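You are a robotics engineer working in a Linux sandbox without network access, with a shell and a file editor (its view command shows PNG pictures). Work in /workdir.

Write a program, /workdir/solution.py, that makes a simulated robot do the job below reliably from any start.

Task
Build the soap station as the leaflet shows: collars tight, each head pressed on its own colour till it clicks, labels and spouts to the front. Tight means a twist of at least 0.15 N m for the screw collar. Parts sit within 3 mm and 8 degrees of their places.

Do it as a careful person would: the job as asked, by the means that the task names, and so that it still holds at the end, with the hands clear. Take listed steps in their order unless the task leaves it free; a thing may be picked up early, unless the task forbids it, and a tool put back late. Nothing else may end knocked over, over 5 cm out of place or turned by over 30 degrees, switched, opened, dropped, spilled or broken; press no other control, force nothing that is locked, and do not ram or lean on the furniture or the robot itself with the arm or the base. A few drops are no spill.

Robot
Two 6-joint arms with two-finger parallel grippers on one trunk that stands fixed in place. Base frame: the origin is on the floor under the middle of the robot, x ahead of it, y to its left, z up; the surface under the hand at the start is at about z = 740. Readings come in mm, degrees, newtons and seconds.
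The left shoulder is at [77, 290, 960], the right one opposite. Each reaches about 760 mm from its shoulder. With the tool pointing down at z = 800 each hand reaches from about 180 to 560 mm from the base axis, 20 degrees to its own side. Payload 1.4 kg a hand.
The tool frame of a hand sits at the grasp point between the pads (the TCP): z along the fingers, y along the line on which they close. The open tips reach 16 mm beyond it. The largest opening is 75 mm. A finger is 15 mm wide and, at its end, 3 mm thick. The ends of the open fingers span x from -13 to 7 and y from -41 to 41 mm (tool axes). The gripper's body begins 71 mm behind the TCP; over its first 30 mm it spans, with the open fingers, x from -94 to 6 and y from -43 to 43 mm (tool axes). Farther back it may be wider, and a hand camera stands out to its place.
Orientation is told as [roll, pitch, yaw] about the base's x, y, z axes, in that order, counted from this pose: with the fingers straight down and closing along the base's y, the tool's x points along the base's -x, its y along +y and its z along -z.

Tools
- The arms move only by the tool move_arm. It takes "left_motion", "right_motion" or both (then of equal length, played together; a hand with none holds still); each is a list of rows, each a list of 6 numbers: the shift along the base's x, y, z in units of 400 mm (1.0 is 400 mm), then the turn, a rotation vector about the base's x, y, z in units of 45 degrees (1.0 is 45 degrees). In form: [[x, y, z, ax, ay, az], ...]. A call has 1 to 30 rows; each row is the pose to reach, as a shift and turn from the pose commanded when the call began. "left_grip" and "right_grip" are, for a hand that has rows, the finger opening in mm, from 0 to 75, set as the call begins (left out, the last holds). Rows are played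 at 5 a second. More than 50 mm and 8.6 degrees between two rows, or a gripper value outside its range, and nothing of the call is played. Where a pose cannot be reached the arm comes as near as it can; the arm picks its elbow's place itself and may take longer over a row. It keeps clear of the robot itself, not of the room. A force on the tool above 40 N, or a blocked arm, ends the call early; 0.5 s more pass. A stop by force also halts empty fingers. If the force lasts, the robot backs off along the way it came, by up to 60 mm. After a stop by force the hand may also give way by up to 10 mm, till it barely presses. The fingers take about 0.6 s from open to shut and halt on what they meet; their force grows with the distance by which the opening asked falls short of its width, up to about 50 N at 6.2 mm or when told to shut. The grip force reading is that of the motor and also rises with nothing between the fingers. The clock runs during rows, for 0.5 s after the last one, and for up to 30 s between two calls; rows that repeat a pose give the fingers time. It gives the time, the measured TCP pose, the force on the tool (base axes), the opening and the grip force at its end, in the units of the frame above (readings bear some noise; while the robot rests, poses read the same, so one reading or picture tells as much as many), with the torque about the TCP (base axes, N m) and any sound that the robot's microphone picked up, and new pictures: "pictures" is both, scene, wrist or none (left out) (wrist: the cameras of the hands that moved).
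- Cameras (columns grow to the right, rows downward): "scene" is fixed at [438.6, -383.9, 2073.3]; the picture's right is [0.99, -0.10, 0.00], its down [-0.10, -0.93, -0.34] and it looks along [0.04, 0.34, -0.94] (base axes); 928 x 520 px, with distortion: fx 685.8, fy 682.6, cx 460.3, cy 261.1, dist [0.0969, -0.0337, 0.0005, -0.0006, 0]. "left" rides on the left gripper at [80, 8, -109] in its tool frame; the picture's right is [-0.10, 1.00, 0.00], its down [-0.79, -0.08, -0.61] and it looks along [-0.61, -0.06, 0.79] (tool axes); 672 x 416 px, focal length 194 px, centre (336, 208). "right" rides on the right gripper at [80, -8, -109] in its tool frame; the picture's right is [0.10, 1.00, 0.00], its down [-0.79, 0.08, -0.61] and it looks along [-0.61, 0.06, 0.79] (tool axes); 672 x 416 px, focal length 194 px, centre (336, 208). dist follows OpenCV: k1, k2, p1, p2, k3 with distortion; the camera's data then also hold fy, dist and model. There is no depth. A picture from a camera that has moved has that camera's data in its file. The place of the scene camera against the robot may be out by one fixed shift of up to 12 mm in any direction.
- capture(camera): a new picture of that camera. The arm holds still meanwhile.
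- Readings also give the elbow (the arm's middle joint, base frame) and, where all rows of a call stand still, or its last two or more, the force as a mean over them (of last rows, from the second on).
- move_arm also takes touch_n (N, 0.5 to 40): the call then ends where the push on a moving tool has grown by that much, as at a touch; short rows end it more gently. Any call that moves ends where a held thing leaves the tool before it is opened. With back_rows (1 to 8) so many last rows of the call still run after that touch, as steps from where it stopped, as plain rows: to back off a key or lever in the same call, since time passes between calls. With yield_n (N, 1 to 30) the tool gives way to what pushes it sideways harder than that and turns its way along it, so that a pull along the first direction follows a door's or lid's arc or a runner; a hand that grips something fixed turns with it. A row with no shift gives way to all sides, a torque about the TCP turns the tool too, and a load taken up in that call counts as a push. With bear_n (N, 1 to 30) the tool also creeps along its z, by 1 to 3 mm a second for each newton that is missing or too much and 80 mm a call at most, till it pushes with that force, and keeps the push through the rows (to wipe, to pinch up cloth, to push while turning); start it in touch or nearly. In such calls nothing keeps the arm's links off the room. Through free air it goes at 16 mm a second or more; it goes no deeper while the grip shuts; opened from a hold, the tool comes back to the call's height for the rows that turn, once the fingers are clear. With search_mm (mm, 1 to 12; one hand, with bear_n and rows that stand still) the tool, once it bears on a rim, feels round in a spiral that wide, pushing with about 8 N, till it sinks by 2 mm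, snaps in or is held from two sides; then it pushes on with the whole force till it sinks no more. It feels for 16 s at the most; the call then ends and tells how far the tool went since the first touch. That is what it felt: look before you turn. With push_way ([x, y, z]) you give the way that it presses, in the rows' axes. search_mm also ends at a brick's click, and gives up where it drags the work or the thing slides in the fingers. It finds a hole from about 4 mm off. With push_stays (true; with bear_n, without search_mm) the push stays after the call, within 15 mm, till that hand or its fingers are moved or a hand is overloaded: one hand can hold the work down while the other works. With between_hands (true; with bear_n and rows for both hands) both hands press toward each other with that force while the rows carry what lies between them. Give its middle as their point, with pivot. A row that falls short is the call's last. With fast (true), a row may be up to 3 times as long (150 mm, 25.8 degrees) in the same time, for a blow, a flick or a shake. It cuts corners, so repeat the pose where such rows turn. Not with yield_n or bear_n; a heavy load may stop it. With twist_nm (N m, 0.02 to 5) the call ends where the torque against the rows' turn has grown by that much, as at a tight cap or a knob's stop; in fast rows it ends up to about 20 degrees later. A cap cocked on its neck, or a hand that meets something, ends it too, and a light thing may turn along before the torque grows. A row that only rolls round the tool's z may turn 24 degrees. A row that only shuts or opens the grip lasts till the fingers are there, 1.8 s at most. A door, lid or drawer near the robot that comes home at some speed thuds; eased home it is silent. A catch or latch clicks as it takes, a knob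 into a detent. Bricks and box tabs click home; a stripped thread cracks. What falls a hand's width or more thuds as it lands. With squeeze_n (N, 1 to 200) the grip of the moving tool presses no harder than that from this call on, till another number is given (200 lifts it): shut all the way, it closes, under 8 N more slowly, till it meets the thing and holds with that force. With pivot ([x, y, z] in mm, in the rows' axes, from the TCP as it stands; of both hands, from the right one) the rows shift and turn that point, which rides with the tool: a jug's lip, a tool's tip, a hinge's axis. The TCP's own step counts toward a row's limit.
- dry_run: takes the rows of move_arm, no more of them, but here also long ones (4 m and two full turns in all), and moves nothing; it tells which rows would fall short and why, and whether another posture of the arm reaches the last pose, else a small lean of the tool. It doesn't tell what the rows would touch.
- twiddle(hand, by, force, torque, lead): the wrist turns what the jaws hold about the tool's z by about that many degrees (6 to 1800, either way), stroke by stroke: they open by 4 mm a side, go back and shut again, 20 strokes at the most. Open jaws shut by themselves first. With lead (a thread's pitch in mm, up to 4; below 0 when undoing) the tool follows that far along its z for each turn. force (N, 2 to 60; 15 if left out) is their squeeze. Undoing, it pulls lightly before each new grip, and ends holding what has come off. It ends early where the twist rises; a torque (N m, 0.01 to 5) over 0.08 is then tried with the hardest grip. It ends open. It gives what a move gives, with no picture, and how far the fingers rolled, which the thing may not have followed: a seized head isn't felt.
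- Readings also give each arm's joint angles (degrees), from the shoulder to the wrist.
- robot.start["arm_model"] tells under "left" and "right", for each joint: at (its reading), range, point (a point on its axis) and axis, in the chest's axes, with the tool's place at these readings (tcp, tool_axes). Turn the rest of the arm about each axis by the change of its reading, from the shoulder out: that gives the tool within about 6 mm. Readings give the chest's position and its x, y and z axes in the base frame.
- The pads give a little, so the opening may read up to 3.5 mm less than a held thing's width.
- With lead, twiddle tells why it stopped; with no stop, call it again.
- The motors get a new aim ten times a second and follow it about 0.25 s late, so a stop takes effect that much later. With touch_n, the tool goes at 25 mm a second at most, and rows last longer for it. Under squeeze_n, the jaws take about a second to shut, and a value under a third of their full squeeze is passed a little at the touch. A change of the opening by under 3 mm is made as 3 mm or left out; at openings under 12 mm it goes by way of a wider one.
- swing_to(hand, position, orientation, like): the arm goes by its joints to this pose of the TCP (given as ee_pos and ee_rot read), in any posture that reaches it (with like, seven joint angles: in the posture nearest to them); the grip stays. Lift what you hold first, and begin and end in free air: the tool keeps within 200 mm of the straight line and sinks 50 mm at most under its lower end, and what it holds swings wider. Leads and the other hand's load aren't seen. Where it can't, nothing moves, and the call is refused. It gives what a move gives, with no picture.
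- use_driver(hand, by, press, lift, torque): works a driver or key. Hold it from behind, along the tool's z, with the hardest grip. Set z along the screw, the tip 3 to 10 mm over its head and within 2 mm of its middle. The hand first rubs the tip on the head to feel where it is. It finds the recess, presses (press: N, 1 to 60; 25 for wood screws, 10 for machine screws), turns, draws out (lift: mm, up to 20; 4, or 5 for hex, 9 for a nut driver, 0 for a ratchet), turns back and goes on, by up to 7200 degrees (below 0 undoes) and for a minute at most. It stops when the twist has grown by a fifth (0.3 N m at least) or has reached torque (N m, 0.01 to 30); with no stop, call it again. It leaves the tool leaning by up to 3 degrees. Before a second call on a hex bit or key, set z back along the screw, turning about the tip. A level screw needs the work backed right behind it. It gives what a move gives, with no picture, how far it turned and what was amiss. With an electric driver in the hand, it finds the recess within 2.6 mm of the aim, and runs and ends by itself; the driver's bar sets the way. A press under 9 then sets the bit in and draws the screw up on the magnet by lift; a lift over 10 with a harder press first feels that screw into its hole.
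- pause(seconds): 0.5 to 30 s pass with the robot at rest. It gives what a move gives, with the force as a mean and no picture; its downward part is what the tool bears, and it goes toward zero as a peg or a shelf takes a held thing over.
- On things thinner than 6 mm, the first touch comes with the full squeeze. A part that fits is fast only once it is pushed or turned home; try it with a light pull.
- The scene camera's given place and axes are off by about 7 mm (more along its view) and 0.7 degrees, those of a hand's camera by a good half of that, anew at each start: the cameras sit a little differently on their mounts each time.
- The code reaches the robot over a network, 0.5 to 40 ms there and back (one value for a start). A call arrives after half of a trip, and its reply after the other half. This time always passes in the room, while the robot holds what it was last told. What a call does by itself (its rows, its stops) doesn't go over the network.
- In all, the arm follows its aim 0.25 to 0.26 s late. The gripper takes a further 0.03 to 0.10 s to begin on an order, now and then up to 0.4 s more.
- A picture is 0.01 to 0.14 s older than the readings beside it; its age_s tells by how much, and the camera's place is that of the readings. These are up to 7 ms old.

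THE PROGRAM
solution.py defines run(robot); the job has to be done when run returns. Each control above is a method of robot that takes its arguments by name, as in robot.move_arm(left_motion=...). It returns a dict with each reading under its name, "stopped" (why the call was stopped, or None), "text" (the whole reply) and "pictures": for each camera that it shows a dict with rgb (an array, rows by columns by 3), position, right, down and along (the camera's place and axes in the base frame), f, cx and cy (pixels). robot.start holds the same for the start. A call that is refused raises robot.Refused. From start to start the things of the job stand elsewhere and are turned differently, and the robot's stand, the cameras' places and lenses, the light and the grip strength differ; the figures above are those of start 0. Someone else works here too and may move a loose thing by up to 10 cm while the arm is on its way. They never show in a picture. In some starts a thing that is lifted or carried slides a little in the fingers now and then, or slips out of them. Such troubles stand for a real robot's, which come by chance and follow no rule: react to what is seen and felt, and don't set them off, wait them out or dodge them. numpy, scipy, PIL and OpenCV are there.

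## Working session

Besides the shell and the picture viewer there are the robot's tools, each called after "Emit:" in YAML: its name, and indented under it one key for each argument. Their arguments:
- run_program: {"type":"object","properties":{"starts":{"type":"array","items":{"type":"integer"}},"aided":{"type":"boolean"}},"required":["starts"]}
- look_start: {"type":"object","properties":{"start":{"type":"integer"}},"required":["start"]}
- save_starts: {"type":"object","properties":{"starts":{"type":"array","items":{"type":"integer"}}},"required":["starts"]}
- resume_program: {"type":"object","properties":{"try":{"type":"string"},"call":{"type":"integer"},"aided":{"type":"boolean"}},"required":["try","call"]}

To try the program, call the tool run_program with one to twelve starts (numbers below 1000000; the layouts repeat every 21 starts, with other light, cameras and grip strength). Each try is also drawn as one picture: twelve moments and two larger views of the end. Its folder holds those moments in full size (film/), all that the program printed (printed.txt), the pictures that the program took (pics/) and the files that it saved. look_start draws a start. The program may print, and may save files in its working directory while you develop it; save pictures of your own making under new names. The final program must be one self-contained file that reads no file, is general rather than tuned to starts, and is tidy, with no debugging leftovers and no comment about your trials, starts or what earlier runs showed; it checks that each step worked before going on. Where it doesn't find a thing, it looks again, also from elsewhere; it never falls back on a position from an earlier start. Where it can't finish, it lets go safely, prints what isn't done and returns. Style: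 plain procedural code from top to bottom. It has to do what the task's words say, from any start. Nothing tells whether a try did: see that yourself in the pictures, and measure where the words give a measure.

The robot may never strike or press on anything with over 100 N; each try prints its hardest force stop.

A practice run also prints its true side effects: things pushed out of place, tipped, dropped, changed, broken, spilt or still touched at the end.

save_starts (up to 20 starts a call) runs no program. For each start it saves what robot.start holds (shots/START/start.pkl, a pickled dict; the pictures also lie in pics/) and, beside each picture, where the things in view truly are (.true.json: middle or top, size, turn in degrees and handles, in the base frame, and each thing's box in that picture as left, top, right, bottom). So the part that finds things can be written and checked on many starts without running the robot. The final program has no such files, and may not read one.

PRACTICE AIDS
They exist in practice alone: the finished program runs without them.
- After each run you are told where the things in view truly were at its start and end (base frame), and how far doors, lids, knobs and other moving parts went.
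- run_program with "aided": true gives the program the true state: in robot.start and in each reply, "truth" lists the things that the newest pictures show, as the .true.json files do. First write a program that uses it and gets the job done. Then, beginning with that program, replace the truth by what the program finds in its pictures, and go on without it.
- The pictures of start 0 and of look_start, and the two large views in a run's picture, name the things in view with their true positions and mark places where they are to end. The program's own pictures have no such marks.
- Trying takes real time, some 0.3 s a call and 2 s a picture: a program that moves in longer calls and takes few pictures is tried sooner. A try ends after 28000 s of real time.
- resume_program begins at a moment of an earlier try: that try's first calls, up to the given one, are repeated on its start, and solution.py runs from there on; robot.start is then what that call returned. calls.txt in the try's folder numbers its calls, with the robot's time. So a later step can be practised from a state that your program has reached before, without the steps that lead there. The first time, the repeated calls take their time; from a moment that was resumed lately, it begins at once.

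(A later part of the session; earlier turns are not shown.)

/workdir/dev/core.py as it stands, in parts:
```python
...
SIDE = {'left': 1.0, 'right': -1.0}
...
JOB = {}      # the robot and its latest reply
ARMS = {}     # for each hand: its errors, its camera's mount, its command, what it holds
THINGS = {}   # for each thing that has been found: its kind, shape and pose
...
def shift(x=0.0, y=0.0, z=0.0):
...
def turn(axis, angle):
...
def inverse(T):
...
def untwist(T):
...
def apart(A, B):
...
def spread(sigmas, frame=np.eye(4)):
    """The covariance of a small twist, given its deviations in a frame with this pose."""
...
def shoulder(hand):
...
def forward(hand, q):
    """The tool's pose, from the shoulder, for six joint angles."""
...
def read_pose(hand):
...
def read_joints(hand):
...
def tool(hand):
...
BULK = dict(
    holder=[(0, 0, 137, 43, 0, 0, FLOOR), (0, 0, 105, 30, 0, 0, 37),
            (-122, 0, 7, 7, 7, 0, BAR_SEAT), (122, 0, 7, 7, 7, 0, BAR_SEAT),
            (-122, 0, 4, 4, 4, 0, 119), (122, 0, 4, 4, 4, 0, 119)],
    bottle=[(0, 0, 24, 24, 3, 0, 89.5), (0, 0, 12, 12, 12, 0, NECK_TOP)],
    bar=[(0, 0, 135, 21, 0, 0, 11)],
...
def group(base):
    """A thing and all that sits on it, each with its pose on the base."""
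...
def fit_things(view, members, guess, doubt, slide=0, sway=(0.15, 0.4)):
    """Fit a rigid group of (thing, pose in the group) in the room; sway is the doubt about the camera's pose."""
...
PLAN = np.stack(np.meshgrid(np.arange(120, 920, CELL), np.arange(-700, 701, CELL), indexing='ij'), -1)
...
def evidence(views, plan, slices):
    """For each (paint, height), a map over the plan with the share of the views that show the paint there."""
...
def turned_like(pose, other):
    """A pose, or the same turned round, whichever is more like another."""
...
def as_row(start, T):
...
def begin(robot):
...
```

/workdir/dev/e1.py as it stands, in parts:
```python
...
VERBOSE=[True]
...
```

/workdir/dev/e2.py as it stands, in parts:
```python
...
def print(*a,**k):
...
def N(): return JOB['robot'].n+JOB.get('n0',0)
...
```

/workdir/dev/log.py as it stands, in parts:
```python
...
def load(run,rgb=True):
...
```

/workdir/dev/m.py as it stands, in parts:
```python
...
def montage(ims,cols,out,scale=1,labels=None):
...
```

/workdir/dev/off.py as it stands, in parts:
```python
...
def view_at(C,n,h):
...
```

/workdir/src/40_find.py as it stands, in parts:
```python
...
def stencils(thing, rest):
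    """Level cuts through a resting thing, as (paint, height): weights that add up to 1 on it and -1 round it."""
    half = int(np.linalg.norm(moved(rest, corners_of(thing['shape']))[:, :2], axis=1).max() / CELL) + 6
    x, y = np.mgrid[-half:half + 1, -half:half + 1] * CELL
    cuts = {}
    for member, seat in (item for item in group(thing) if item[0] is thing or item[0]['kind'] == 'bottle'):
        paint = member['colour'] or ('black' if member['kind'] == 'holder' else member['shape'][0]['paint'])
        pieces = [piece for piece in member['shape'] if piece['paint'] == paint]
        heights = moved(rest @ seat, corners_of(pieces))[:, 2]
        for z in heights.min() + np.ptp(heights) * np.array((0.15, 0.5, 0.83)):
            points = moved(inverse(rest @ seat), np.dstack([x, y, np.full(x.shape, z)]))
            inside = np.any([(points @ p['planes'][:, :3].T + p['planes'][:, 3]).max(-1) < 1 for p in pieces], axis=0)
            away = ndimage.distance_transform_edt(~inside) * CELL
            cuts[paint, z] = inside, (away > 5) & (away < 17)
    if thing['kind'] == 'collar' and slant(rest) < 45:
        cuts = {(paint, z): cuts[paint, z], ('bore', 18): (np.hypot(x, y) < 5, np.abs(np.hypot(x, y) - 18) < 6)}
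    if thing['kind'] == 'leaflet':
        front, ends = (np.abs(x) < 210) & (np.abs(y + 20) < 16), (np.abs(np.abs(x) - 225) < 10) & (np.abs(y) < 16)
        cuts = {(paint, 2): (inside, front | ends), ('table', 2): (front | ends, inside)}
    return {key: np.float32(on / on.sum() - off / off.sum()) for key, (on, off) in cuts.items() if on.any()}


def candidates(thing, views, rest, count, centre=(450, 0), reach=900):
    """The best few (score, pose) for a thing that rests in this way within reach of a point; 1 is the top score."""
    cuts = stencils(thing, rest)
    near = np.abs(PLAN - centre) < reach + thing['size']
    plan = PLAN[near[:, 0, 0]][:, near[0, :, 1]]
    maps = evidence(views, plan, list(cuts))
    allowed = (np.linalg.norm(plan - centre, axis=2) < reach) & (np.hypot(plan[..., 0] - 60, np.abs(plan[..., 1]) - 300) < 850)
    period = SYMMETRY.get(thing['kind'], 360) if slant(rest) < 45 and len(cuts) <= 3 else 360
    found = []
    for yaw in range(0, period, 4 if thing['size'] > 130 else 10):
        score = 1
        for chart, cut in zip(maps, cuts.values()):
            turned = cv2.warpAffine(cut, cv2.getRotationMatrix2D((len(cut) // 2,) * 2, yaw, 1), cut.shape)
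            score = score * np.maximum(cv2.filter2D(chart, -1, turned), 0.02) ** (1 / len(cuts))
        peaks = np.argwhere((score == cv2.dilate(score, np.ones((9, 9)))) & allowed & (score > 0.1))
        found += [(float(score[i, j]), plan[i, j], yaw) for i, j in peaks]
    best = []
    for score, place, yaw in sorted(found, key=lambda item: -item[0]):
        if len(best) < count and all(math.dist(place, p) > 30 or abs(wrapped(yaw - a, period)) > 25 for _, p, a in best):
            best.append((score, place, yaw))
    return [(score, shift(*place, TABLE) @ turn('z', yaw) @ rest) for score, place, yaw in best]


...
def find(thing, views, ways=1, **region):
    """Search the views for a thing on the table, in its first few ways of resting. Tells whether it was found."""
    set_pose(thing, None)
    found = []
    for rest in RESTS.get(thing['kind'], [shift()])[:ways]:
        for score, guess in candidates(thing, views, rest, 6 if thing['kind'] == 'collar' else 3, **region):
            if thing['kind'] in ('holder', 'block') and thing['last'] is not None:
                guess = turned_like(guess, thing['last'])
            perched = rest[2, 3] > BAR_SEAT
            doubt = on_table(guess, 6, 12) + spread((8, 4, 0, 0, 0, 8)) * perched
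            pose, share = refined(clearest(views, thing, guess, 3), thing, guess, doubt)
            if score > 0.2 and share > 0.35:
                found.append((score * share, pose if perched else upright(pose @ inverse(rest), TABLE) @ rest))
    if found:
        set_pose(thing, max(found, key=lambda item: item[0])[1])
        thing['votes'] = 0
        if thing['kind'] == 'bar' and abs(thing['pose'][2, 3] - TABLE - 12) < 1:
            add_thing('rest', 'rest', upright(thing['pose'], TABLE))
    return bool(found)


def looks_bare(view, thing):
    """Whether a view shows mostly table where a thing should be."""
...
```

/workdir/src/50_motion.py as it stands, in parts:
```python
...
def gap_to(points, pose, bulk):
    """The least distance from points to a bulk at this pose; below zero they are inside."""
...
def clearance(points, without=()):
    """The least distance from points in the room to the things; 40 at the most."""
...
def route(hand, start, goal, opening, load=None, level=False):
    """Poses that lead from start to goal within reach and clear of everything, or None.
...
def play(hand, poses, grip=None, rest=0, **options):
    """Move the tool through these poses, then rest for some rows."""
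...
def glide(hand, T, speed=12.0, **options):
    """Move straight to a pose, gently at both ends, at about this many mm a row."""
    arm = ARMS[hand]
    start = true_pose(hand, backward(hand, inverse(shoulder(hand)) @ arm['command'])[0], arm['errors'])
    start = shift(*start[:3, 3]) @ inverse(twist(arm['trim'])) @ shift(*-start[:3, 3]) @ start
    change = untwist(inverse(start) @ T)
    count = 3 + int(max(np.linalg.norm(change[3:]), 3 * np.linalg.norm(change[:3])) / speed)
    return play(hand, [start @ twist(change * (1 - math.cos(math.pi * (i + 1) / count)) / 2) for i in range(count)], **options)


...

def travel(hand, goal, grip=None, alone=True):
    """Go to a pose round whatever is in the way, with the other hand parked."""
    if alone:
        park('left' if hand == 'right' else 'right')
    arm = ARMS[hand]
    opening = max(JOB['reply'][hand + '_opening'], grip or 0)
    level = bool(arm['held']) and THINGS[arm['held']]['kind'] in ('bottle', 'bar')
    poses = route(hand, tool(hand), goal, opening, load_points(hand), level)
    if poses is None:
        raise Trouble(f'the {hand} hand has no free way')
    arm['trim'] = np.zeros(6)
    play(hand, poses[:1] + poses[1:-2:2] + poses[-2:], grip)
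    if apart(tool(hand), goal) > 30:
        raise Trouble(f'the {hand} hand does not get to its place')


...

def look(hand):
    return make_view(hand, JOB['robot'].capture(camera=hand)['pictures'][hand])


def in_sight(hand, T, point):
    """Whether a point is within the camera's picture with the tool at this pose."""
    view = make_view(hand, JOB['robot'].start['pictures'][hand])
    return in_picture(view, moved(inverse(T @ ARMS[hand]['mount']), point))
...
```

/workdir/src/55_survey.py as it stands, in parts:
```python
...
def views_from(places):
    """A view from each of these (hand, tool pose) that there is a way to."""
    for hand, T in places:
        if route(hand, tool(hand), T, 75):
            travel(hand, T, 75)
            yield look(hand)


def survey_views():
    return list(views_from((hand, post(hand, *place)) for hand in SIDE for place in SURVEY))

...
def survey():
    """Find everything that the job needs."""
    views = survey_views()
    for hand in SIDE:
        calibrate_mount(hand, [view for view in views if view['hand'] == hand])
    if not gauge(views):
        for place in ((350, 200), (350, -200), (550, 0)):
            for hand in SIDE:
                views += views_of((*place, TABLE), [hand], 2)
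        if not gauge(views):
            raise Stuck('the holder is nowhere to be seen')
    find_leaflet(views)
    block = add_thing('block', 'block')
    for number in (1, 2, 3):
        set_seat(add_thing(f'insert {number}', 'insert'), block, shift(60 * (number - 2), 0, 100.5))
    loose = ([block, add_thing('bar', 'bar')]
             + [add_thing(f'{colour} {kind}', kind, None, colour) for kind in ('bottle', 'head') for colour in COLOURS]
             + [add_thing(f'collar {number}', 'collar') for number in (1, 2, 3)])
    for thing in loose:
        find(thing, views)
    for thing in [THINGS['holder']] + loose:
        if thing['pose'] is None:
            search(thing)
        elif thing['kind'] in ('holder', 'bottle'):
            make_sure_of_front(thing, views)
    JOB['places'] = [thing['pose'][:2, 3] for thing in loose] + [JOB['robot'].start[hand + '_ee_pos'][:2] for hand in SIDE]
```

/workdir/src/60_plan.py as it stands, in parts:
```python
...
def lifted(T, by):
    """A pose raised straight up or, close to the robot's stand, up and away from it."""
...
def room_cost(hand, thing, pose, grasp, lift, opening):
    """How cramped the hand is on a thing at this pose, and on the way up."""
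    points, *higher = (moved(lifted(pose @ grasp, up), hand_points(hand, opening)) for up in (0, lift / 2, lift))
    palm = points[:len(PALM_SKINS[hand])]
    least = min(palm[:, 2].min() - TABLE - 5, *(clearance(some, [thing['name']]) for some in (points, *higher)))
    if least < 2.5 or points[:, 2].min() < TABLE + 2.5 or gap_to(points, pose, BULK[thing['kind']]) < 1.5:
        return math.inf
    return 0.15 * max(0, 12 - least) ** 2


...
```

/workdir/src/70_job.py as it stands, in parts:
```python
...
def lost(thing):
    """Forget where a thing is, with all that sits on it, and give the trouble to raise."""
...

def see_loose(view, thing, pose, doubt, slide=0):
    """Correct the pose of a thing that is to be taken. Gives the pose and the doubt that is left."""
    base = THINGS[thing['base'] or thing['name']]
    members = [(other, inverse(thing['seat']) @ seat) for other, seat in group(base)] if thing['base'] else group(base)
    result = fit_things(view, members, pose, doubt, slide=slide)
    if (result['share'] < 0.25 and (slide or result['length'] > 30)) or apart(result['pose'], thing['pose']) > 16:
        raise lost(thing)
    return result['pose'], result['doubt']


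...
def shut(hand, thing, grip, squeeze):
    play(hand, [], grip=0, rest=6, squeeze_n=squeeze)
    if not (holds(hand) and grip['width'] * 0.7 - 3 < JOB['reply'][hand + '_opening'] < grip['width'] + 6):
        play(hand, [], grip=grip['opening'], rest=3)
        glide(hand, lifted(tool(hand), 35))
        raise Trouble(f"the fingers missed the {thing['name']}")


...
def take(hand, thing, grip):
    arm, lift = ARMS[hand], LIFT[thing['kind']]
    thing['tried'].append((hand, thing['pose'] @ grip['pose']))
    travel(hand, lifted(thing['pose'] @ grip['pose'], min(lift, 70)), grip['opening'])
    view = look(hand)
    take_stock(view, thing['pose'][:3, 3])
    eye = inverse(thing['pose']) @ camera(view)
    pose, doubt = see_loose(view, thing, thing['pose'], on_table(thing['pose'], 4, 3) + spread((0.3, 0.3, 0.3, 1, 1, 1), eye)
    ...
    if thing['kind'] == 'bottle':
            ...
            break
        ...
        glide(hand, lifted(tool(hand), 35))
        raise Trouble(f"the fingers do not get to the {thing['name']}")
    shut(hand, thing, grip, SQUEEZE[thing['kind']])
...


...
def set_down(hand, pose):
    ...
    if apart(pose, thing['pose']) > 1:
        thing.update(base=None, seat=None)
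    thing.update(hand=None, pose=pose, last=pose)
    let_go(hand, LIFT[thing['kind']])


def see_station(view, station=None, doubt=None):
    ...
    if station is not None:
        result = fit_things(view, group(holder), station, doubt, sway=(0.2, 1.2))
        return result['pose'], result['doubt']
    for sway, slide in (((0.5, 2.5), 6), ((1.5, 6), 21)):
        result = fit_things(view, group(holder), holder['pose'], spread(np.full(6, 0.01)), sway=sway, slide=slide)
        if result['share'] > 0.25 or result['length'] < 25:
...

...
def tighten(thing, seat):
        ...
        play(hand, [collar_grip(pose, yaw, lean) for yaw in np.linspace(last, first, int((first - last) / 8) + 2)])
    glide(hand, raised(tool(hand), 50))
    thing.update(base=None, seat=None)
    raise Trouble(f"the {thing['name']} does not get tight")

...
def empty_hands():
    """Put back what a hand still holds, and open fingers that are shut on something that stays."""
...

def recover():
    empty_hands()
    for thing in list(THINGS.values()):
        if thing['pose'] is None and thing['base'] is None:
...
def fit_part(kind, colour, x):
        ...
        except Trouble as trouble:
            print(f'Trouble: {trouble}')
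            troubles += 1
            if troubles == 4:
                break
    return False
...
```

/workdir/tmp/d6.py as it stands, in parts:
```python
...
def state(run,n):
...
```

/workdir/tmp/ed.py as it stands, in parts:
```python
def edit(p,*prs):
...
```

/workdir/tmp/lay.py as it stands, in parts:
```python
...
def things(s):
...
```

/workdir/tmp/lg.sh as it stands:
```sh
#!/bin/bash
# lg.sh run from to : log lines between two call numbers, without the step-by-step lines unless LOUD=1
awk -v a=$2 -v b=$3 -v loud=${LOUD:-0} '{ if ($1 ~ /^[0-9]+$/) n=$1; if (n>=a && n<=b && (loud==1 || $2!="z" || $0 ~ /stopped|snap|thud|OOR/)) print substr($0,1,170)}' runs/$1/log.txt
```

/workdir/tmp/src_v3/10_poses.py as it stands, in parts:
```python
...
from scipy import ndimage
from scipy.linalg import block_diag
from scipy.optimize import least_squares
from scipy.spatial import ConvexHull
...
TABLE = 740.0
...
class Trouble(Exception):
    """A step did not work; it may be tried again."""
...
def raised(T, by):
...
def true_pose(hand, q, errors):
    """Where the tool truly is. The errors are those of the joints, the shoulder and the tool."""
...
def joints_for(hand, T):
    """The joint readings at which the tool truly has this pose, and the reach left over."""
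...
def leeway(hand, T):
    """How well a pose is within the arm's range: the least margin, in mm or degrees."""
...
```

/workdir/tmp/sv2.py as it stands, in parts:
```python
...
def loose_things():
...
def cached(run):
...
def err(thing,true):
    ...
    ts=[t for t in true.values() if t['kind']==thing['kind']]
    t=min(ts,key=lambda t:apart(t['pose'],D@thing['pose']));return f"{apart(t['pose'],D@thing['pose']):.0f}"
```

```bash
cd /workdir && cat > tmp/d9.py <<'E'
exec(open('/workdir/tmp/d6.py').read().split("if __name__")[0])
VERBOSE[0]=False
for run,ns in (('032_start106',(167,173,219,225)),('032_start111',(176,222,267,273)),('032_start117',(152,158,205,211))):
  C=load('runs/'+run)
  for n in ns:
    if C[n][1]!='capture': print(n,'?');continue
    state('runs/'+run,ns[0]-1);h=C[n][2]['camera'];v=view_at(C,n,h);bar=THINGS['bar'];H=THINGS['holder']
    ts=C[n][3]['truth'];tb=[t for t in ts if 'locking' in t['name']][0];th=[t for k in range(n+1) for t in C[k][3].get('truth',[]) if 'station holder' in t['name']][-1]
    P=H['pose']@inverse(shift(*th['centre'][:2],740)@turn('z',th['yaw']))@shift(*tb['centre'][:2],752)@turn('z',tb['yaw'])
    P=turned_like(P,bar['pose']);e0=(bar['pose'][:3,3]-P[:3,3]);bar['pose']=P
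    r=fit_things(v,[(bar,np.eye(4))]+[(t,inverse(P)@t['pose']) for t,_ in group(H)],P,spread([.01]*6),slide=21,sway=(1.5,6))
    true_tool=P@inverse(r['in_camera'])@inverse(ARMS[h]['mount']);T=tool(h);d=as_row(T,true_tool)
    print(run,n,h,'survey err',e0,'share',round(r['share'],2),'true-believed',d[:3]*400,d[3:]*45,'q',read_joints(h),'age',C[n][3]['pictures'][h]['age_s'])
E
python tmp/d9.py; python tmp/rd.py 032_start106 218 225;  python tmp/rd.py 032_start111 220 222
```

```text
032_start106 167 left survey err [ 1.3 -0.2  0. ] share 0.43 true-believed [ 2.  -2.5  6.6] [ 0.1 -1.4 -0.1] q [10.7 67.  43.6 70.2 76.5 99.4] age 0.047
032_start106 173 left survey err [ 1.3 -0.2  0. ] share 0.42 true-believed [-3.6 -0.3 -0.3] [ 0.4  0.1 -0.1] q [10.5 69.3 51.1 60.6 76.3 98.8] age 0.041
032_start106 219 left survey err [ 2.3 -1.3  0. ] share 0.34 true-believed [ 3.8 -3.4  8.2] [-0.2 -1.8 -0.2] q [ 14.9  67.3  38.7  68.5  61.8 -74.6] age 0.029
032_start106 225 left survey err [ 4.3 -1.3  0. ] share 0.46 true-believed [-3.3 -0.4 -0.4] [ 0.3  0.4 -0.2] q [ 15.1  67.6  50.8  57.2  62.8 -74.5] age 0.047
032_start111 176 left survey err [-0.4 -2.3  0. ] share 0.39 true-believed [-15.9   6.9 -17.9] [1.3 3.  0.4] q [ 19.6  68.4  37.   55.1  63.7 -60. ] age 0.118
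032_start111 222 left survey err [-0.4 -2.3  0. ] share 0.41 true-believed [-12.6   0.3 -12.7] [0.9 2.2 0.1] q [ 14.9  69.5  39.   54.9  46.9 -72.8] age 0.111
032_start111 267 left survey err [-0.4 -2.3  0. ] share 0.46 true-believed [-6.8  1.8 -3.2] [0.2 0.6 0.5] q [ 8.5 72.1 39.6 60.8 60.6 96.6] age 0.126
032_start111 273 left survey err [-0.4 -2.3  0. ] share 0.43 true-believed [-8.7  0.9 -1.9] [-0.1  0.6  0.3] q [ 8.5 79.4 34.2 59.3 60.4 96.2] age 0.13
032_start117 152 right survey err [-1.8 -1.2  0. ] share 0.28 true-believed [-0.5 -4.5  1.8] [-0.7  0.  -1. ] q [ 20.2  72.9  34.5  46.5  43.9 -56. ] age 0.099
032_start117 158 right survey err [-1.8 -1.2  0. ] share 0.31 true-believed [-0.5 -3.4 -1.1] [-0.7  0.1 -0.3] q [ 20.6  79.4  33.5  41.   43.3 -56. ] age 0.117
032_start117 205 right survey err [ 2.2 -0.3  0. ] share 0.36 true-believed [-2.2 -5.3  0.4] [-0.2 -0.3 -0.5] q [ 15.5  74.1  35.9  58.6  59.7 111.6] age 0.114
032_start117 211 right survey err [ 2.2 -0.3  0. ] share 0.3 true-believed [-1.  -5.3 -2. ] [-0.1  0.5 -0.6] q [ 15.8  79.9  34.9  53.7  58.9 111.7] age 0.119
218 move_arm {'left_motion': 7, 'left_grip': 58.0}  
    382.4 [558.3, 124.4, 811.5] [-2.2, -28.6, -90.3] [14.9, 67.3, 0.0, 38.7, 68.6, 61.8, -74.6] [-0.3, 1.0, 1.5] [-0.04, 0.08, -0.03] 57.7 last row [  21.  -113.6  -94.1   25.6    2.3  -10.4]
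219 capture {'camera': 'left'}  
     pic age 0.029 [570.  247.2 868.1]
220 move_arm {'left_motion': 8}  
    384.6 [547.9, 128.0, 769.6] [-2.8, -27.5, -90.1] [15.1, 66.3, 0.0, 50.0, 58.9, 62.7, -74.5] [-2.1, -0.4, 1.6] [-0.02, 0.05, 0.0] 57.7 last row [ -7.6   3.8 -40.1   0.6   0.3  -0.4]
221 move_arm {'left_motion': 4}  
    385.9 [547.9, 128.5, 766.8] [-2.9, -27.5, -90.0] [15.1, 66.5, 0.0, 50.3, 58.6, 62.7, -74.5] [-0.8, 0.1, 0.5] [-0.02, 0.06, -0.01] 57.7 last row [-0. -0. -3.  0. -0.  0.]
222 move_arm {'left_motion': 4}  
    387.2 [548.0, 129.1, 762.1] [-3.1, -27.4, -89.9] [15.0, 67.2, 0.0, 50.1, 58.3, 62.7, -74.5] [-1.2, 0.7, 1.6] [-0.01, 0.06, 0.04] 57.7 last row [-0.1  0.4 -4.   0.1  0.   0. ]
223 move_arm {'left_motion': 4}  
    388.5 [547.4, 129.6, 757.0] [-3.0, -27.5, -89.9] [15.0, 67.3, 0.0, 51.1, 57.2, 62.7, -74.5] [2.2, -0.4, 0.7] [-0.02, 0.08, 0.02] 57.7 last row [-0.2  0.1 -3.5  0.  -0.   0. ]
224 move_arm {'left_motion': 4}  
    389.8 [547.2, 128.9, 755.1] [-3.1, -27.4, -89.9] [15.1, 67.6, 0.0, 50.9, 57.1, 62.7, -74.5] [-6.0, 1.6, 1.9] [-0.01, -0.04, -0.01] 57.7 last row [ 0.1 -0.2 -2.8  0.1  0.  -0. ]
225 capture {'camera': 'left'}  
     pic age 0.047 [559.7 250.6 813.7]
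220 move_arm {'left_motion': 30, 'left_grip': 58.0}  
    372.0 [578.6, 91.0, 835.2] [3.8, -36.2, -62.0] [18.4, 50.8, 0.0, 68.6, 30.2, 69.0, -36.6] [-6.3, 1.5, 0.2] [0.04, 0.04, 0.05] 57.8 last row [   4.   -57.1  -81.3   33.6  -71.  -140.7]
221 move_arm {'left_motion': 6, 'left_grip': 58.0}  
    373.8 [589.9, 73.7, 813.1] [6.5, -45.2, -97.0] [14.9, 69.6, 0.0, 38.8, 55.1, 47.0, -72.9] [-10.2, 1.7, 0.1] [-0.02, -0.05, 0.04] 57.8 last row [  9.8 -16.8 -20.4  -8.6  -3.4 -32.9]
222 capture {'camera': 'left'}  
     pic age 0.111 [601.1 206.5 832.7]
```

```bash
cd /workdir; cat > tmp/sw2.py <<'E'
exec(open('/workdir/tmp/d6.py').read().split("if __name__")[0])
np.set_printoptions(precision=2)
for run in sorted(glob.glob('runs/032_*'))[:4]:
    C=load(run,rgb=False);begin(types.SimpleNamespace(start=C[0][3]));A={h:[] for h in SIDE}
    for n,c in enumerate(C):
        if c[1]=='capture':
            h=c[2]['camera'];k=max(i for i in range(n) if h+'_ee_pos' in C[i][3]);JOB['reply']=r=C[k][3]
            p=c[3]['pictures'][h];eye=shift(*p['position']);eye[:3,:3]=Rotation.from_matrix(np.array([p['right'],p['down'],p['along']]).T).as_matrix()
            q=np.delete(r[h+'_joint angles'],2);J=shoulder(h)@forward(h,q)
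            A[h].append(np.r_[untwist(inverse(J)@read_pose(h)),untwist(inverse(J)@eye@inverse(ARMS[h]['mount'])),untwist(inverse(read_pose(h))@eye@inverse(ARMS[h]['mount']))])
    for h in SIDE:
        a=np.array(A[h]);print(run,h,len(a),'ee-joint',a.std(0)[:6],'cam-joint',a.std(0)[6:12],'cam-ee',a.std(0)[12:],a.mean(0)[12:])
E
python tmp/sw2.py
```

```text
runs/032_start106 left 112 ee-joint [0.05 0.05 0.05 0.28 0.25 0.24] cam-joint [0.05 0.06 0.04 0.96 0.78 0.42] cam-ee [0.04 0.05 0.03 0.93 0.76 0.37] [-0.01 -0.05 -0.03 -0.64 -0.45 -0.25]
runs/032_start106 right 66 ee-joint [0.05 0.05 0.05 0.27 0.25 0.22] cam-joint [0.04 0.05 0.04 0.31 0.34 0.24] cam-ee [0.03 0.04 0.03 0.18 0.24 0.17] [-0.03 -0.04  0.02  0.33 -0.15  0.22]
runs/032_start111 left 146 ee-joint [0.05 0.06 0.05 0.27 0.26 0.26] cam-joint [0.08 0.07 0.05 0.73 0.47 0.47] cam-ee [0.07 0.06 0.04 0.75 0.42 0.4 ] [-0.02  0.   -0.04 -0.24  0.41 -0.08]
runs/032_start111 right 79 ee-joint [0.05 0.05 0.05 0.26 0.21 0.2 ] cam-joint [0.07 0.06 0.05 0.31 0.34 0.2 ] cam-ee [0.07 0.04 0.04 0.24 0.3  0.17] [ 0.05  0.02 -0.07  0.04 -0.23  0.24]
runs/032_start113 left 55 ee-joint [0.05 0.05 0.05 0.32 0.25 0.27] cam-joint [0.05 0.07 0.06 0.83 0.43 0.49] cam-ee [0.05 0.06 0.04 0.73 0.41 0.46] [ 0.    0.06  0.05  0.81 -0.54  0.01]
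runs/032_start113 right 61 ee-joint [0.04 0.05 0.04 0.29 0.26 0.22] cam-joint [0.04 0.06 0.04 0.3  0.35 0.21] cam-ee [0.05 0.06 0.04 0.16 0.25 0.19] [ 0.06 -0.01 -0.   -0.25 -0.18 -0.07]
runs/032_start116 left 22 ee-joint [0.05 0.05 0.05 0.32 0.22 0.23] cam-joint [0.07 0.06 0.04 0.75 0.4  0.33] cam-ee [0.07 0.05 0.05 0.68 0.39 0.29] [-0.04  0.02 -0.05 -0.01  0.15  0.01]
runs/032_start116 right 19 ee-joint [0.05 0.05 0.04 0.3  0.29 0.2 ] cam-joint [0.07 0.06 0.05 0.28 0.29 0.21] cam-ee [0.05 0.06 0.03 0.26 0.3  0.14] [ 0.02  0.04  0.02  0.09 -0.59  0.26]
```

```bash
cd /workdir && python tmp/mv.py runs/032_start111 2>&1 | tail -5; cat tmp/ed.py; cat tmp/pb.py | head -30; cat > tmp/d7.py <<'E'
exec(open('/workdir/tmp/sv2.py').read())
ims=[]
for f in sorted(glob.glob('tmp/sv_03*.pkl'))[:12]:
    views,true=cached('runs/'+f[7:-4])
    m=evidence(views,PLAN,[('table',0)])[0];im=np.dstack([np.clip(m*255,0,255).astype(np.uint8)]*3).copy()
    for h in SIDE:
        p=load('runs/'+f[7:-4],rgb=False)[0][3][h+'_ee_pos'];cv2.circle(im,(int((p[1]+700)/4),int((p[0]-120)/4)),3,(0,0,255),-1)
    cv2.rectangle(im,(65,35),(285,125),(0,255,0),1)
    ims.append(np.ascontiguousarray(im[::-1,::-1]))
montage(ims,4,'tmp/m.png')
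E
python tmp/d7.py
```

```text
032_start111 1010 []
def edit(p,*prs):
    s=open(p).read()
    for a,b in prs:
        assert s.count(a)==1,(s.count(a),a);s=s.replace(a,b)
    open(p,'w').write(s)
exec(open('/workdir/tmp/pl.py').read().split("if __name__")[0])
for s in (range(int(sys.argv[1]),21,2) if len(sys.argv)<3 else map(int,sys.argv[2:])):
    setup(s);H=THINGS['holder'];t0=time.time();out=''
    for i,c in enumerate(COLOURS):
        if c+' bottle' in THINGS: set_seat(THINGS[c+' bottle'],H,shift((i-1)*75,0,12))
    th=THINGS['bar'];seat=shift(0,0,102)
    puts=usable(th,goals_like(th,H['pose']@seat),'fit');g=GRIPS['bar'][puts[0][2]]
    out+=f"best fit {puts[0][0]:.0f} lean {as_polar('left',shoulder('left')@shift(300)@g['held'])[4]:.0f} x{g['held'][0,3]:.0f}|"
    for k in range(3):
        p=plan_carry(th,H['pose']@seat)
        if p is None: out+=' NONE';break
        a=as_polar(p["hand"],p["goal"]@p["grip"]["held"])
        out+=f" {p['hand'][0].upper()}{'*RELAY' if p.get('relay') else ''}:{p['cost']:.0f}/{a[4]:.0f}"+(f"t{a[5]:.0f}" if abs(a[5])>1 else "")+(f"s{p['grip']['skew']}" if p["grip"]["skew"] else "")
        if not p.get('relay'): break
        out+=f" to {p['goal'][:2,3]} {heading(p['goal']):.0f}";set_pose(th,p['goal'])
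    print(s,out,round(time.time()-t0),'s',flush=True)
```

View /workdir/tmp/m.png

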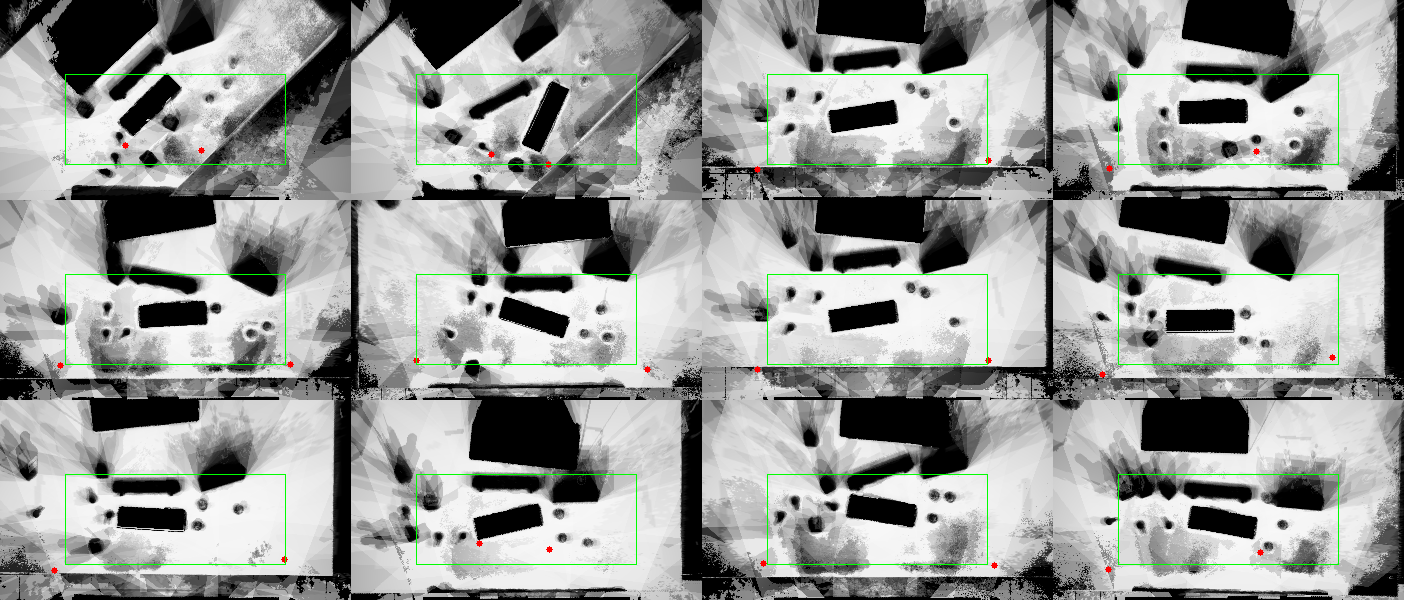

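```bash
cd /workdir && python - <<'E'
exec(open('tmp/ed.py').read())
edit('src/40_find.py',
("(np.hypot(x, y) < 5, np.abs(np.hypot(x, y) - 18) < 6)}","(np.hypot(x, y) < 5, np.abs(np.hypot(x, y) - 14) < 4)}"),
("np.ones((9, 9)))) & allowed","np.ones((5, 5)))) & allowed"),
("    best = []\n    for score, place, yaw in sorted(found","    best, gap = [], min(30, 0.6 * thing['size'])\n    for score, place, yaw in sorted(found"),
("math.dist(place, p) > 30 or","math.dist(place, p) > gap or"),
("6 if thing['kind'] == 'collar' else 3","10 if thing['kind'] == 'collar' else 3"))
E
python build.py dev/aid.py dev/e1.py dev/e2.py; cat > tmp/d10.py <<'E'
exec(open('/workdir/tmp/sv2.py').read())
for f in sorted(glob.glob('tmp/sv_0*.pkl'))[int(sys.argv[1])::2]:
    views,true=cached('runs/'+f[7:-4]);out=[];t0=time.time()
    for t in loose_things():
        if t['name']=='collar 1': cs=candidates(t,views,shift(),10)
        find(t,views);out.append(err(t,true))
    rank=[min((i for i,(s,p) in enumerate(cs) if t['pose'] is not None and apart(p,t['pose'])<9),default=-1) for t in THINGS.values() if t['kind']=='collar']
    print(f[7:-4],' '.join(out),rank,[round(s,2) for s,_ in cs[:5]],round(time.time()-t0),'s',flush=True)
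E
export OMP_NUM_THREADS=1; (python tmp/d10.py 0 & python tmp/d10.py 1; wait) 2>&1 | sort
```

```text
                             ~~~^^^^^^^^
                             ~~~^^^^^^^^
    find(t,views);out.append(err(t,true))
    find(t,views);out.append(err(t,true))
  File "/workdir/tmp/d10.py", line 6, in <module>
  File "/workdir/tmp/d10.py", line 6, in <module>
  File "<string>", line 40, in err
  File "<string>", line 40, in err
027_start68 3 2 5 2 0 1 1 2 2 1 1 [1, 2, 0] [0.71, 0.69, 0.68, 0.35, 0.35] 8 s
027_start73 5 1 2 5 1 1 1 3 2 3 4 [0, 1, 2] [0.68, 0.65, 0.64, 0.46, 0.45] 8 s
Traceback (most recent call last):
Traceback (most recent call last):
ValueError: min() iterable argument is empty
ValueError: min() iterable argument is empty
```

```bash
cd /workdir && python - <<'E'
exec(open('tmp/ed.py').read())
edit('tmp/sv2.py',("    t=min(ts,key","    if not ts: return '?'\n    t=min(ts,key"))
E
export OMP_NUM_THREADS=1; (python tmp/d10.py 0 & python tmp/d10.py 1; wait) 2>&1 | sort;  tmp/lg.sh 032_start111 88 104 | cut -c1-140
```

```text
027_start63 ? 0 1 2 3 2 3 4 3 3 3 [0, 4, 5] [0.56, 0.52, 0.49, 0.48, 0.48] 9 s
027_start68 3 2 5 2 0 1 1 2 2 1 1 [1, 2, 0] [0.71, 0.69, 0.68, 0.35, 0.35] 9 s
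027_start70 ? 2 2 1 2 1 1 1 4 3 7 [0, 1, 2] [0.69, 0.62, 0.61, 0.32, 0.29] 8 s
027_start73 5 1 2 5 1 1 1 3 2 3 4 [0, 1, 2] [0.68, 0.65, 0.64, 0.46, 0.45] 8 s
027_start77 0 2 3 4 4 0 2 2 1 2 1 [1, 2, 0] [0.79, 0.78, 0.77, 0.32, 0.3] 9 s
027_start81 ? 2 2 3 5 1 2 2 1 5 6 [0, 1, 2] [0.67, 0.59, 0.53, 0.44, 0.41] 9 s
030_start102 ? 1 1 2 2 1 1 3 0 4 5 [0, 1, 2] [0.71, 0.66, 0.54, 0.37, 0.35] 9 s
030_start84 ? 2 1 1 1 2 4 4 3 3 3 [0, 1, 3] [0.54, 0.51, 0.46, 0.45, 0.43] 8 s
030_start91 ? 3 3 1 1 1 2 1 5 6 4 [0, 1, 2] [0.7, 0.59, 0.58, 0.28, 0.28] 8 s
030_start94 7 2 2 4 2 1 0 2 2 4 4 [0, 1, 2] [0.69, 0.65, 0.58, 0.45, 0.44] 8 s
031_start107 1 3 3 5 4 3 3 1 1 2 2 [2, 1, 0] [0.73, 0.68, 0.67, 0.35, 0.32] 9 s
031_start108 ? 0 6 5 1 3 2 2 1 1 1 [0, 1, 2] [0.72, 0.68, 0.66, 0.41, 0.36] 9 s
031_start112 ? 2 2 2 2 1 2 1 4 6 3 [0, 2, 1] [0.79, 0.69, 0.67, 0.36, 0.3] 9 s
031_start119 5 1 2 4 6 1 2 2 1 3 1 [2, 1, 0] [0.72, 0.72, 0.71, 0.33, 0.31] 9 s
032_start106 4 1 1 1 4 2 1 1 2 1 2 [1, 0, 2] [0.75, 0.68, 0.65, 0.26, 0.25] 9 s
032_start111 1 2 2 5 5 2 2 4 2 2 1 [0, 1, 2] [0.76, 0.7, 0.69, 0.48, 0.47] 9 s
032_start113 ? 1 6 5 5 3 2 3 1 1 1 [0, 1, 2] [0.67, 0.6, 0.57, 0.31, 0.29] 9 s
032_start116 1 3 5 2 3 1 0 2 2 3 3 [1, 0, 8] [0.71, 0.67, 0.53, 0.49, 0.46] 9 s
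032_start117 7 2 2 3 3 1 1 1 3 5 4 [0, 1, 2] [0.75, 0.61, 0.6, 0.33, 0.32] 9 s
032_start118 ? 1 2 1 3 3 3 3 4 4 4 [1, 0, 2] [0.7, 0.69, 0.59, 0.38, 0.32] 9 s
    96 TRUE soap bottle on holder [-74.5   0.5] foot 14.0 yaw 0 tilt 1
    96 fit purple bottle 1 0.41 74 [-0.2 -0.1 -0.4 -0.2 -0.3  0.3]
96 let_go 
98 state 172 s cpu 34
98 check 
    99 TRUE soap bottle on holder [-75.7  -0.3] foot 12.0 yaw 0 tilt 0
    99 fit holder 3 0.52 402 [ 0.3 -0.1  0.2 -1.3  1.3 -0.3]
    99 fit purple bottle 1 0.57 65 [ 0.2 -0.1 -0.5 -0.1  0.1  0. ]
99 check_label 
99 state 172 s cpu 35
99 take left orange bottle w48 [ 18.9 583.  814.9   9.   30.    0. ] in thing [ 0. 30.  0.]
    101 TRUE lotion bottle on holder [-370.8  271. ] foot 0.0 yaw 106 tilt 0
101 take_stock 
    101 fit orange bottle 1 0.14 138 [-0.5 -0.2  3.1  2.9 -2.   2.7]
Trouble: the orange bottle is no longer where it was
101 state 178 s cpu 36
101 search orange bottle
```

```bash
cd /workdir && python - <<'E'
exec(open('tmp/ed.py').read())
edit('src/40_find.py',
("        cuts = {(paint, z): cuts[paint, z], ('bore', 18): (np.hypot(x, y) < 5, np.abs(np.hypot(x, y) - 14) < 4)}",
"        bore, ring = np.hypot(x, y) < 5, np.abs(np.hypot(x, y) - 12) < 3\n        cuts = {(paint, z): cuts[paint, z], ('bore', 18): (bore, ring), ('label', 18): (ring, bore)}"))
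E
python build.py dev/aid.py dev/e1.py dev/e2.py; export OMP_NUM_THREADS=1; (python tmp/d10.py 0 & python tmp/d10.py 1; wait) 2>&1 | sort | cut -c1-12,30-
```

```text
027_start63  3 3 [0, 1, 2] [0.63, 0.53, 0.51, 0.45, 0.39] 10 s
027_start68  1 1 [1, 2, 0] [0.76, 0.75, 0.64, 0.34, 0.3] 9 s
027_start70  7 3 [0, 1, 2] [0.7, 0.65, 0.63, 0.36, 0.27] 9 s
027_start73  4 2 [0, 1, 2] [0.67, 0.66, 0.49, 0.38, 0.36] 9 s
027_start77  1 2 [1, 0, 2] [0.83, 0.8, 0.73, 0.26, 0.25] 9 s
027_start81  5 6 [0, 1, 2] [0.67, 0.57, 0.52, 0.38, 0.36] 9 s
030_start1024 0 5 [1, 0, 2] [0.69, 0.67, 0.55, 0.33, 0.27] 10 s
030_start84  3 3 [0, 1, 2] [0.63, 0.54, 0.54, 0.43, 0.26] 9 s
030_start91  6 4 [0, 1, 2] [0.72, 0.63, 0.6, 0.32, 0.27] 9 s
030_start94  4 2 [0, 1, 2] [0.7, 0.65, 0.55, 0.37, 0.35] 9 s
031_start1071 2 2 [1, 0, 2] [0.75, 0.67, 0.65, 0.36, 0.29] 9 s
031_start1081 1 1 [1, 0, 2] [0.76, 0.74, 0.71, 0.37, 0.31] 9 s
031_start1124 6 3 [0, 2, 1] [0.79, 0.72, 0.72, 0.38, 0.29] 9 s
031_start1191 3 1 [1, 2, 0] [0.78, 0.7, 0.65, 0.26, 0.25] 9 s
032_start1062 2 1 [0, 2, 1] [0.72, 0.69, 0.67, 0.26, 0.24] 9 s
032_start1112 2 1 [0, 1, 2] [0.74, 0.74, 0.7, 0.4, 0.33] 9 s
032_start1131 1 1 [0, 1, 2] [0.68, 0.65, 0.59, 0.31, 0.3] 9 s
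032_start1163 2 3 [0, 1, 2] [0.72, 0.64, 0.54, 0.34, 0.33] 9 s
032_start1173 5 4 [0, 1, 2] [0.77, 0.62, 0.58, 0.32, 0.3] 9 s
032_start1184 4 4 [1, 0, 2] [0.75, 0.73, 0.63, 0.39, 0.35] 9 s
```

```bash
cd /workdir && python - <<'E'
exec(open('tmp/ed.py').read())
edit('src/40_find.py',("10 if thing['kind'] == 'collar' else 3","8 if thing['kind'] == 'collar' else 3"))
edit('src/10_poses.py',("from scipy.linalg import block_diag\n","from scipy.interpolate import interp1d\nfrom scipy.linalg import block_diag\n"))
edit('src/50_motion.py',
('''def travel(hand, goal, grip=None, alone=True):''','''def paced(hand, poses):
    """One pose for each row along a line of close poses, such that no joint turns fast and both ends are gentle."""
    joints = np.array([joints_for(hand, T)[0] for T in poses])
    due = np.r_[0, np.cumsum(np.maximum(np.abs(np.diff(joints, axis=0)).max(1) / 8, 0.5))]
    rows = np.arange(int(due[-1]) + 4)
    gone = np.cumsum(np.minimum(1, np.minimum((rows + 1) / 2, (len(rows) - rows) / 5)))
    return [true_pose(hand, q, ARMS[hand]['errors']) for q in interp1d(due, joints, axis=0)(gone / gone[-1] * due[-1])]


def travel(hand, goal, grip=None, alone=True):'''),
('''    play(hand, poses[:1] + poses[1:-2:2] + poses[-2:], grip)
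    if apart(tool(hand), goal) > 30:''','''    stopped = play(hand, paced(hand, [tool(hand)] + poses), grip, may_stop=True)
    if apart(tool(hand), goal) > (15 if stopped else 30):'''),
('''def look(hand):
    return''','''def look(hand):
    """A view from a hand's camera, once the arm has stopped swinging."""
    for _ in range(5):
        before, JOB['reply'] = read_pose(hand), JOB['robot'].pause(seconds=0.5)
        if apart(before, read_pose(hand)) < 1.2:
            break
    return'''),
('''    count = 3 + int(max(np.linalg.norm(change[3:]), 3 * np.linalg.norm(change[:3])) / speed)
''','''    bend = np.abs(joints_for(hand, T)[0] - joints_for(hand, start)[0]).max()
    count = 3 + int(max(np.linalg.norm(change[3:]), 3 * np.linalg.norm(change[:3]), 2.5 * bend) / speed)
'''))
edit('src/55_survey.py',
('''        if route(hand, tool(hand), T, 75):
            travel(hand, T, 75)
            yield look(hand)
''','''        try:
            travel(hand, T, 75)
        except Trouble:
            continue
        yield look(hand)
'''),
('''    JOB['places'] = [thing['pose'][:2, 3] for thing in loose] + [JOB['robot'].start[hand + '_ee_pos'][:2] for hand in SIDE]
''','''    JOB['places'] = [thing['pose'][:2, 3] for thing in loose] + [
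        (THINGS['holder']['pose'][:2, 3] + JOB['robot'].start[hand + '_ee_pos'][:2]) / 2 for hand in SIDE]
'''))
edit('src/60_plan.py',
('''    least = min(palm[:, 2].min() - TABLE - 5, *(clearance(some, [thing['name']]) for some in (points, *higher)))
''','''    least = min(palm[:, 2].min() - TABLE - 5, gap_to(palm, pose, BULK[thing['kind']]),
                *(clearance(some, [thing['name']]) for some in (points, *higher)))
'''))
edit('src/70_job.py',
('''def see_loose(view, thing, pose, doubt, slide=0):
    """Correct the pose of a thing that is to be taken. Gives the pose and the doubt that is left."""
''','''def see_loose(view, thing, pose, doubt, slide=0):
    """Correct the pose of a thing that is to be taken. Gives the pose and the doubt that is left.

    Close up, without a slide, it may show too poorly for that and yet be there.
    """
'''),
('''    result = fit_things(view, members, pose, doubt, slide=slide)
    if (result['share'] < 0.25 and (slide or result['length'] > 30)) or apart(result['pose'], thing['pose']) > 16:
        raise lost(thing)
    return result['pose'], result['doubt']
''','''    for options in (dict(slide=slide), dict(slide=21, sway=(0.7, 4))):
        result = fit_things(view, members, pose, doubt, **options)
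        if result['share'] > 0.25 and apart(result['pose'], thing['pose']) < 20:
            return result['pose'], result['doubt']
    if slide or looks_bare(view, thing):
        raise lost(thing)
    return pose, doubt
'''),
('''        result = fit_things(view, group(holder), station, doubt, sway=(0.2, 1.2))
        return result['pose'], result['doubt']
''','''        result = fit_things(view, group(holder), station, doubt, sway=(0.2, 1.2))
        if result['share'] > 0.2 or result['length'] < 40:
            return result['pose'], result['doubt']
'''),
('''def recover():
    empty_hands()
''','''def back_off():
    """Take empty hands straight up from between the things."""
    for hand, arm in ARMS.items():
        T = tool(hand)
        rises = [rise for rise in (60, 40, 20) if leeway(hand, lifted(T, rise)) > 0 and T[2, 3] + rise < TABLE + 230]
        if rises and not arm['held'] and not arm['shut']:
            glide(hand, lifted(T, rises[0]), may_stop=True)


def recover():
    empty_hands()
'''),
('''            print(f'Trouble: {trouble}')
            troubles += 1
''','''            print(f'Trouble: {trouble}')
            back_off()
            troubles += 1
'''),
('''        play(hand, [], grip=grip['opening'], rest=3)
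        glide(hand, lifted(tool(hand), 35))
''','''        play(hand, [], grip=grip['opening'], rest=3)
'''),
('''        glide(hand, lifted(tool(hand), 35))
        raise Trouble(f"the fingers do not get to''','''        raise Trouble(f"the fingers do not get to'''),
('''    glide(hand, raised(tool(hand), 50))
    thing.update(base=None, seat=None)
''','''    thing.update(base=None, seat=None)
'''))
edit('dev/e2.py',('''def look(hand):
    pic=''','''def look(hand):
    moves=[]
    for _ in range(5):
        before, JOB['reply'] = read_pose(hand), JOB['robot'].pause(seconds=0.5);moves.append(round(apart(before,read_pose(hand)),1))
        if moves[-1]<1.2: break
    if len(moves)>1: print(f'    {N()} SWING',moves)
    pic='''))
E
cat tmp/pl.py; python build.py dev/aid.py dev/e1.py dev/e2.py
```

```text
exec(open('/workdir/tmp/sv.py').read())
def setup(s):
    st=pickle.load(open(f'/workdir/shots/{s}/start.pkl','rb'));begin(types.SimpleNamespace(start=st))
    ts=[]
    for t in lay.things(s)+(lay.things(s+21) if s+21<40 else [])+[t for r in RUNS if int(r.split('start')[1])%21==s for t in load(r,False)[0][3]['truth']]:
        if not any(u['name']==t['name'] and np.linalg.norm(np.subtract(u['centre'],t['centre']))<8 for u in ts): ts.append(t)
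    from_truth(ts);globals()['meets_body']=lambda h,p:False
    for t in THINGS.values(): t['votes']=np.array([9.,0,0,0])
    P=[THINGS[f'insert {i}']['pose'] for i in (1,2,3) if f'insert {i}' in THINGS]
    if 'block' not in THINGS:
        d=max((a[:2,3]-b[:2,3] for a in P for b in P),key=np.linalg.norm);add_thing('block','block',shift(*np.mean([p[:2,3] for p in P],0),740)@turn('z',math.degrees(math.atan2(d[1],d[0]))))
    add_thing('rest','rest',upright(THINGS['bar']['pose'],TABLE));JOB['places']=[t['pose'][:2,3] for t in THINGS.values() if t['kind']!='stand']+[st[h+'_ee_pos'][:2] for h in SIDE]
    L={0:(776,190,-52),2:(792,52,-80),3:(756,-124,-84),5:(776,92,-88),7:(772,40,-96),9:(724,-48,-88),14:(784,228,-100),16:(696,-272,-92),17:(784,172,-84),18:(706,212,-44),19:(680,276,-40)}
    if s in L: add_thing('leaflet','leaflet',shift(*L[s][:2],740)@turn('z',L[s][2]))
if __name__=='__main__':
  for s in (range(int(sys.argv[1]),21,2) if len(sys.argv)<3 else map(int,sys.argv[2:])):
    setup(s);H=THINGS['holder'];t0=time.time();out=''
    order=sorted(range(3),key=lambda i:-np.linalg.norm(moved(H['pose'],((i-1)*PITCH,0,0))[:2]))
    steps=[(COLOURS[i]+' bottle',i) for i in order]+[('bar',1)]+[(f'{k} {n+1}',i) for k in('insert','collar') for n,i in enumerate(order)]+[(COLOURS[i]+' head',i) for i in order]
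    for name,i in steps:
        if name not in THINGS: out+=' ?';continue
        th=THINGS[name];seat=shift((i-1)*PITCH,0,SEATS[th['kind']])
        for k in range(3):
            p=plan_carry(th,H['pose']@seat)
            if p is None: out+=f' {name}:NONE';break
            a=as_polar(p["hand"],p["goal"]@p["grip"]["held"])
            out+=f" {th['kind'][:2]}{p['hand'][0].upper()}{'*RELAY' if p.get('relay') else ''}{'n' if p['grip']['width']==24 else ''}:{p['cost']:.0f}/{a[4]:.0f}"+(f"t{a[5]:.0f}" if abs(a[5])>1 else "")+(f"s{p[chr(103)+chr(114)+chr(105)+chr(112)][chr(115)+chr(107)+chr(101)+chr(119)]}" if p["grip"]["skew"] else "")
            if not p.get('relay'): seat=inverse(H['pose'])@p['goal'];break
            set_pose(th,p['goal'])
        set_seat(th,H,seat)
    print(s,out,round(time.time()-t0),'s',flush=True)
```

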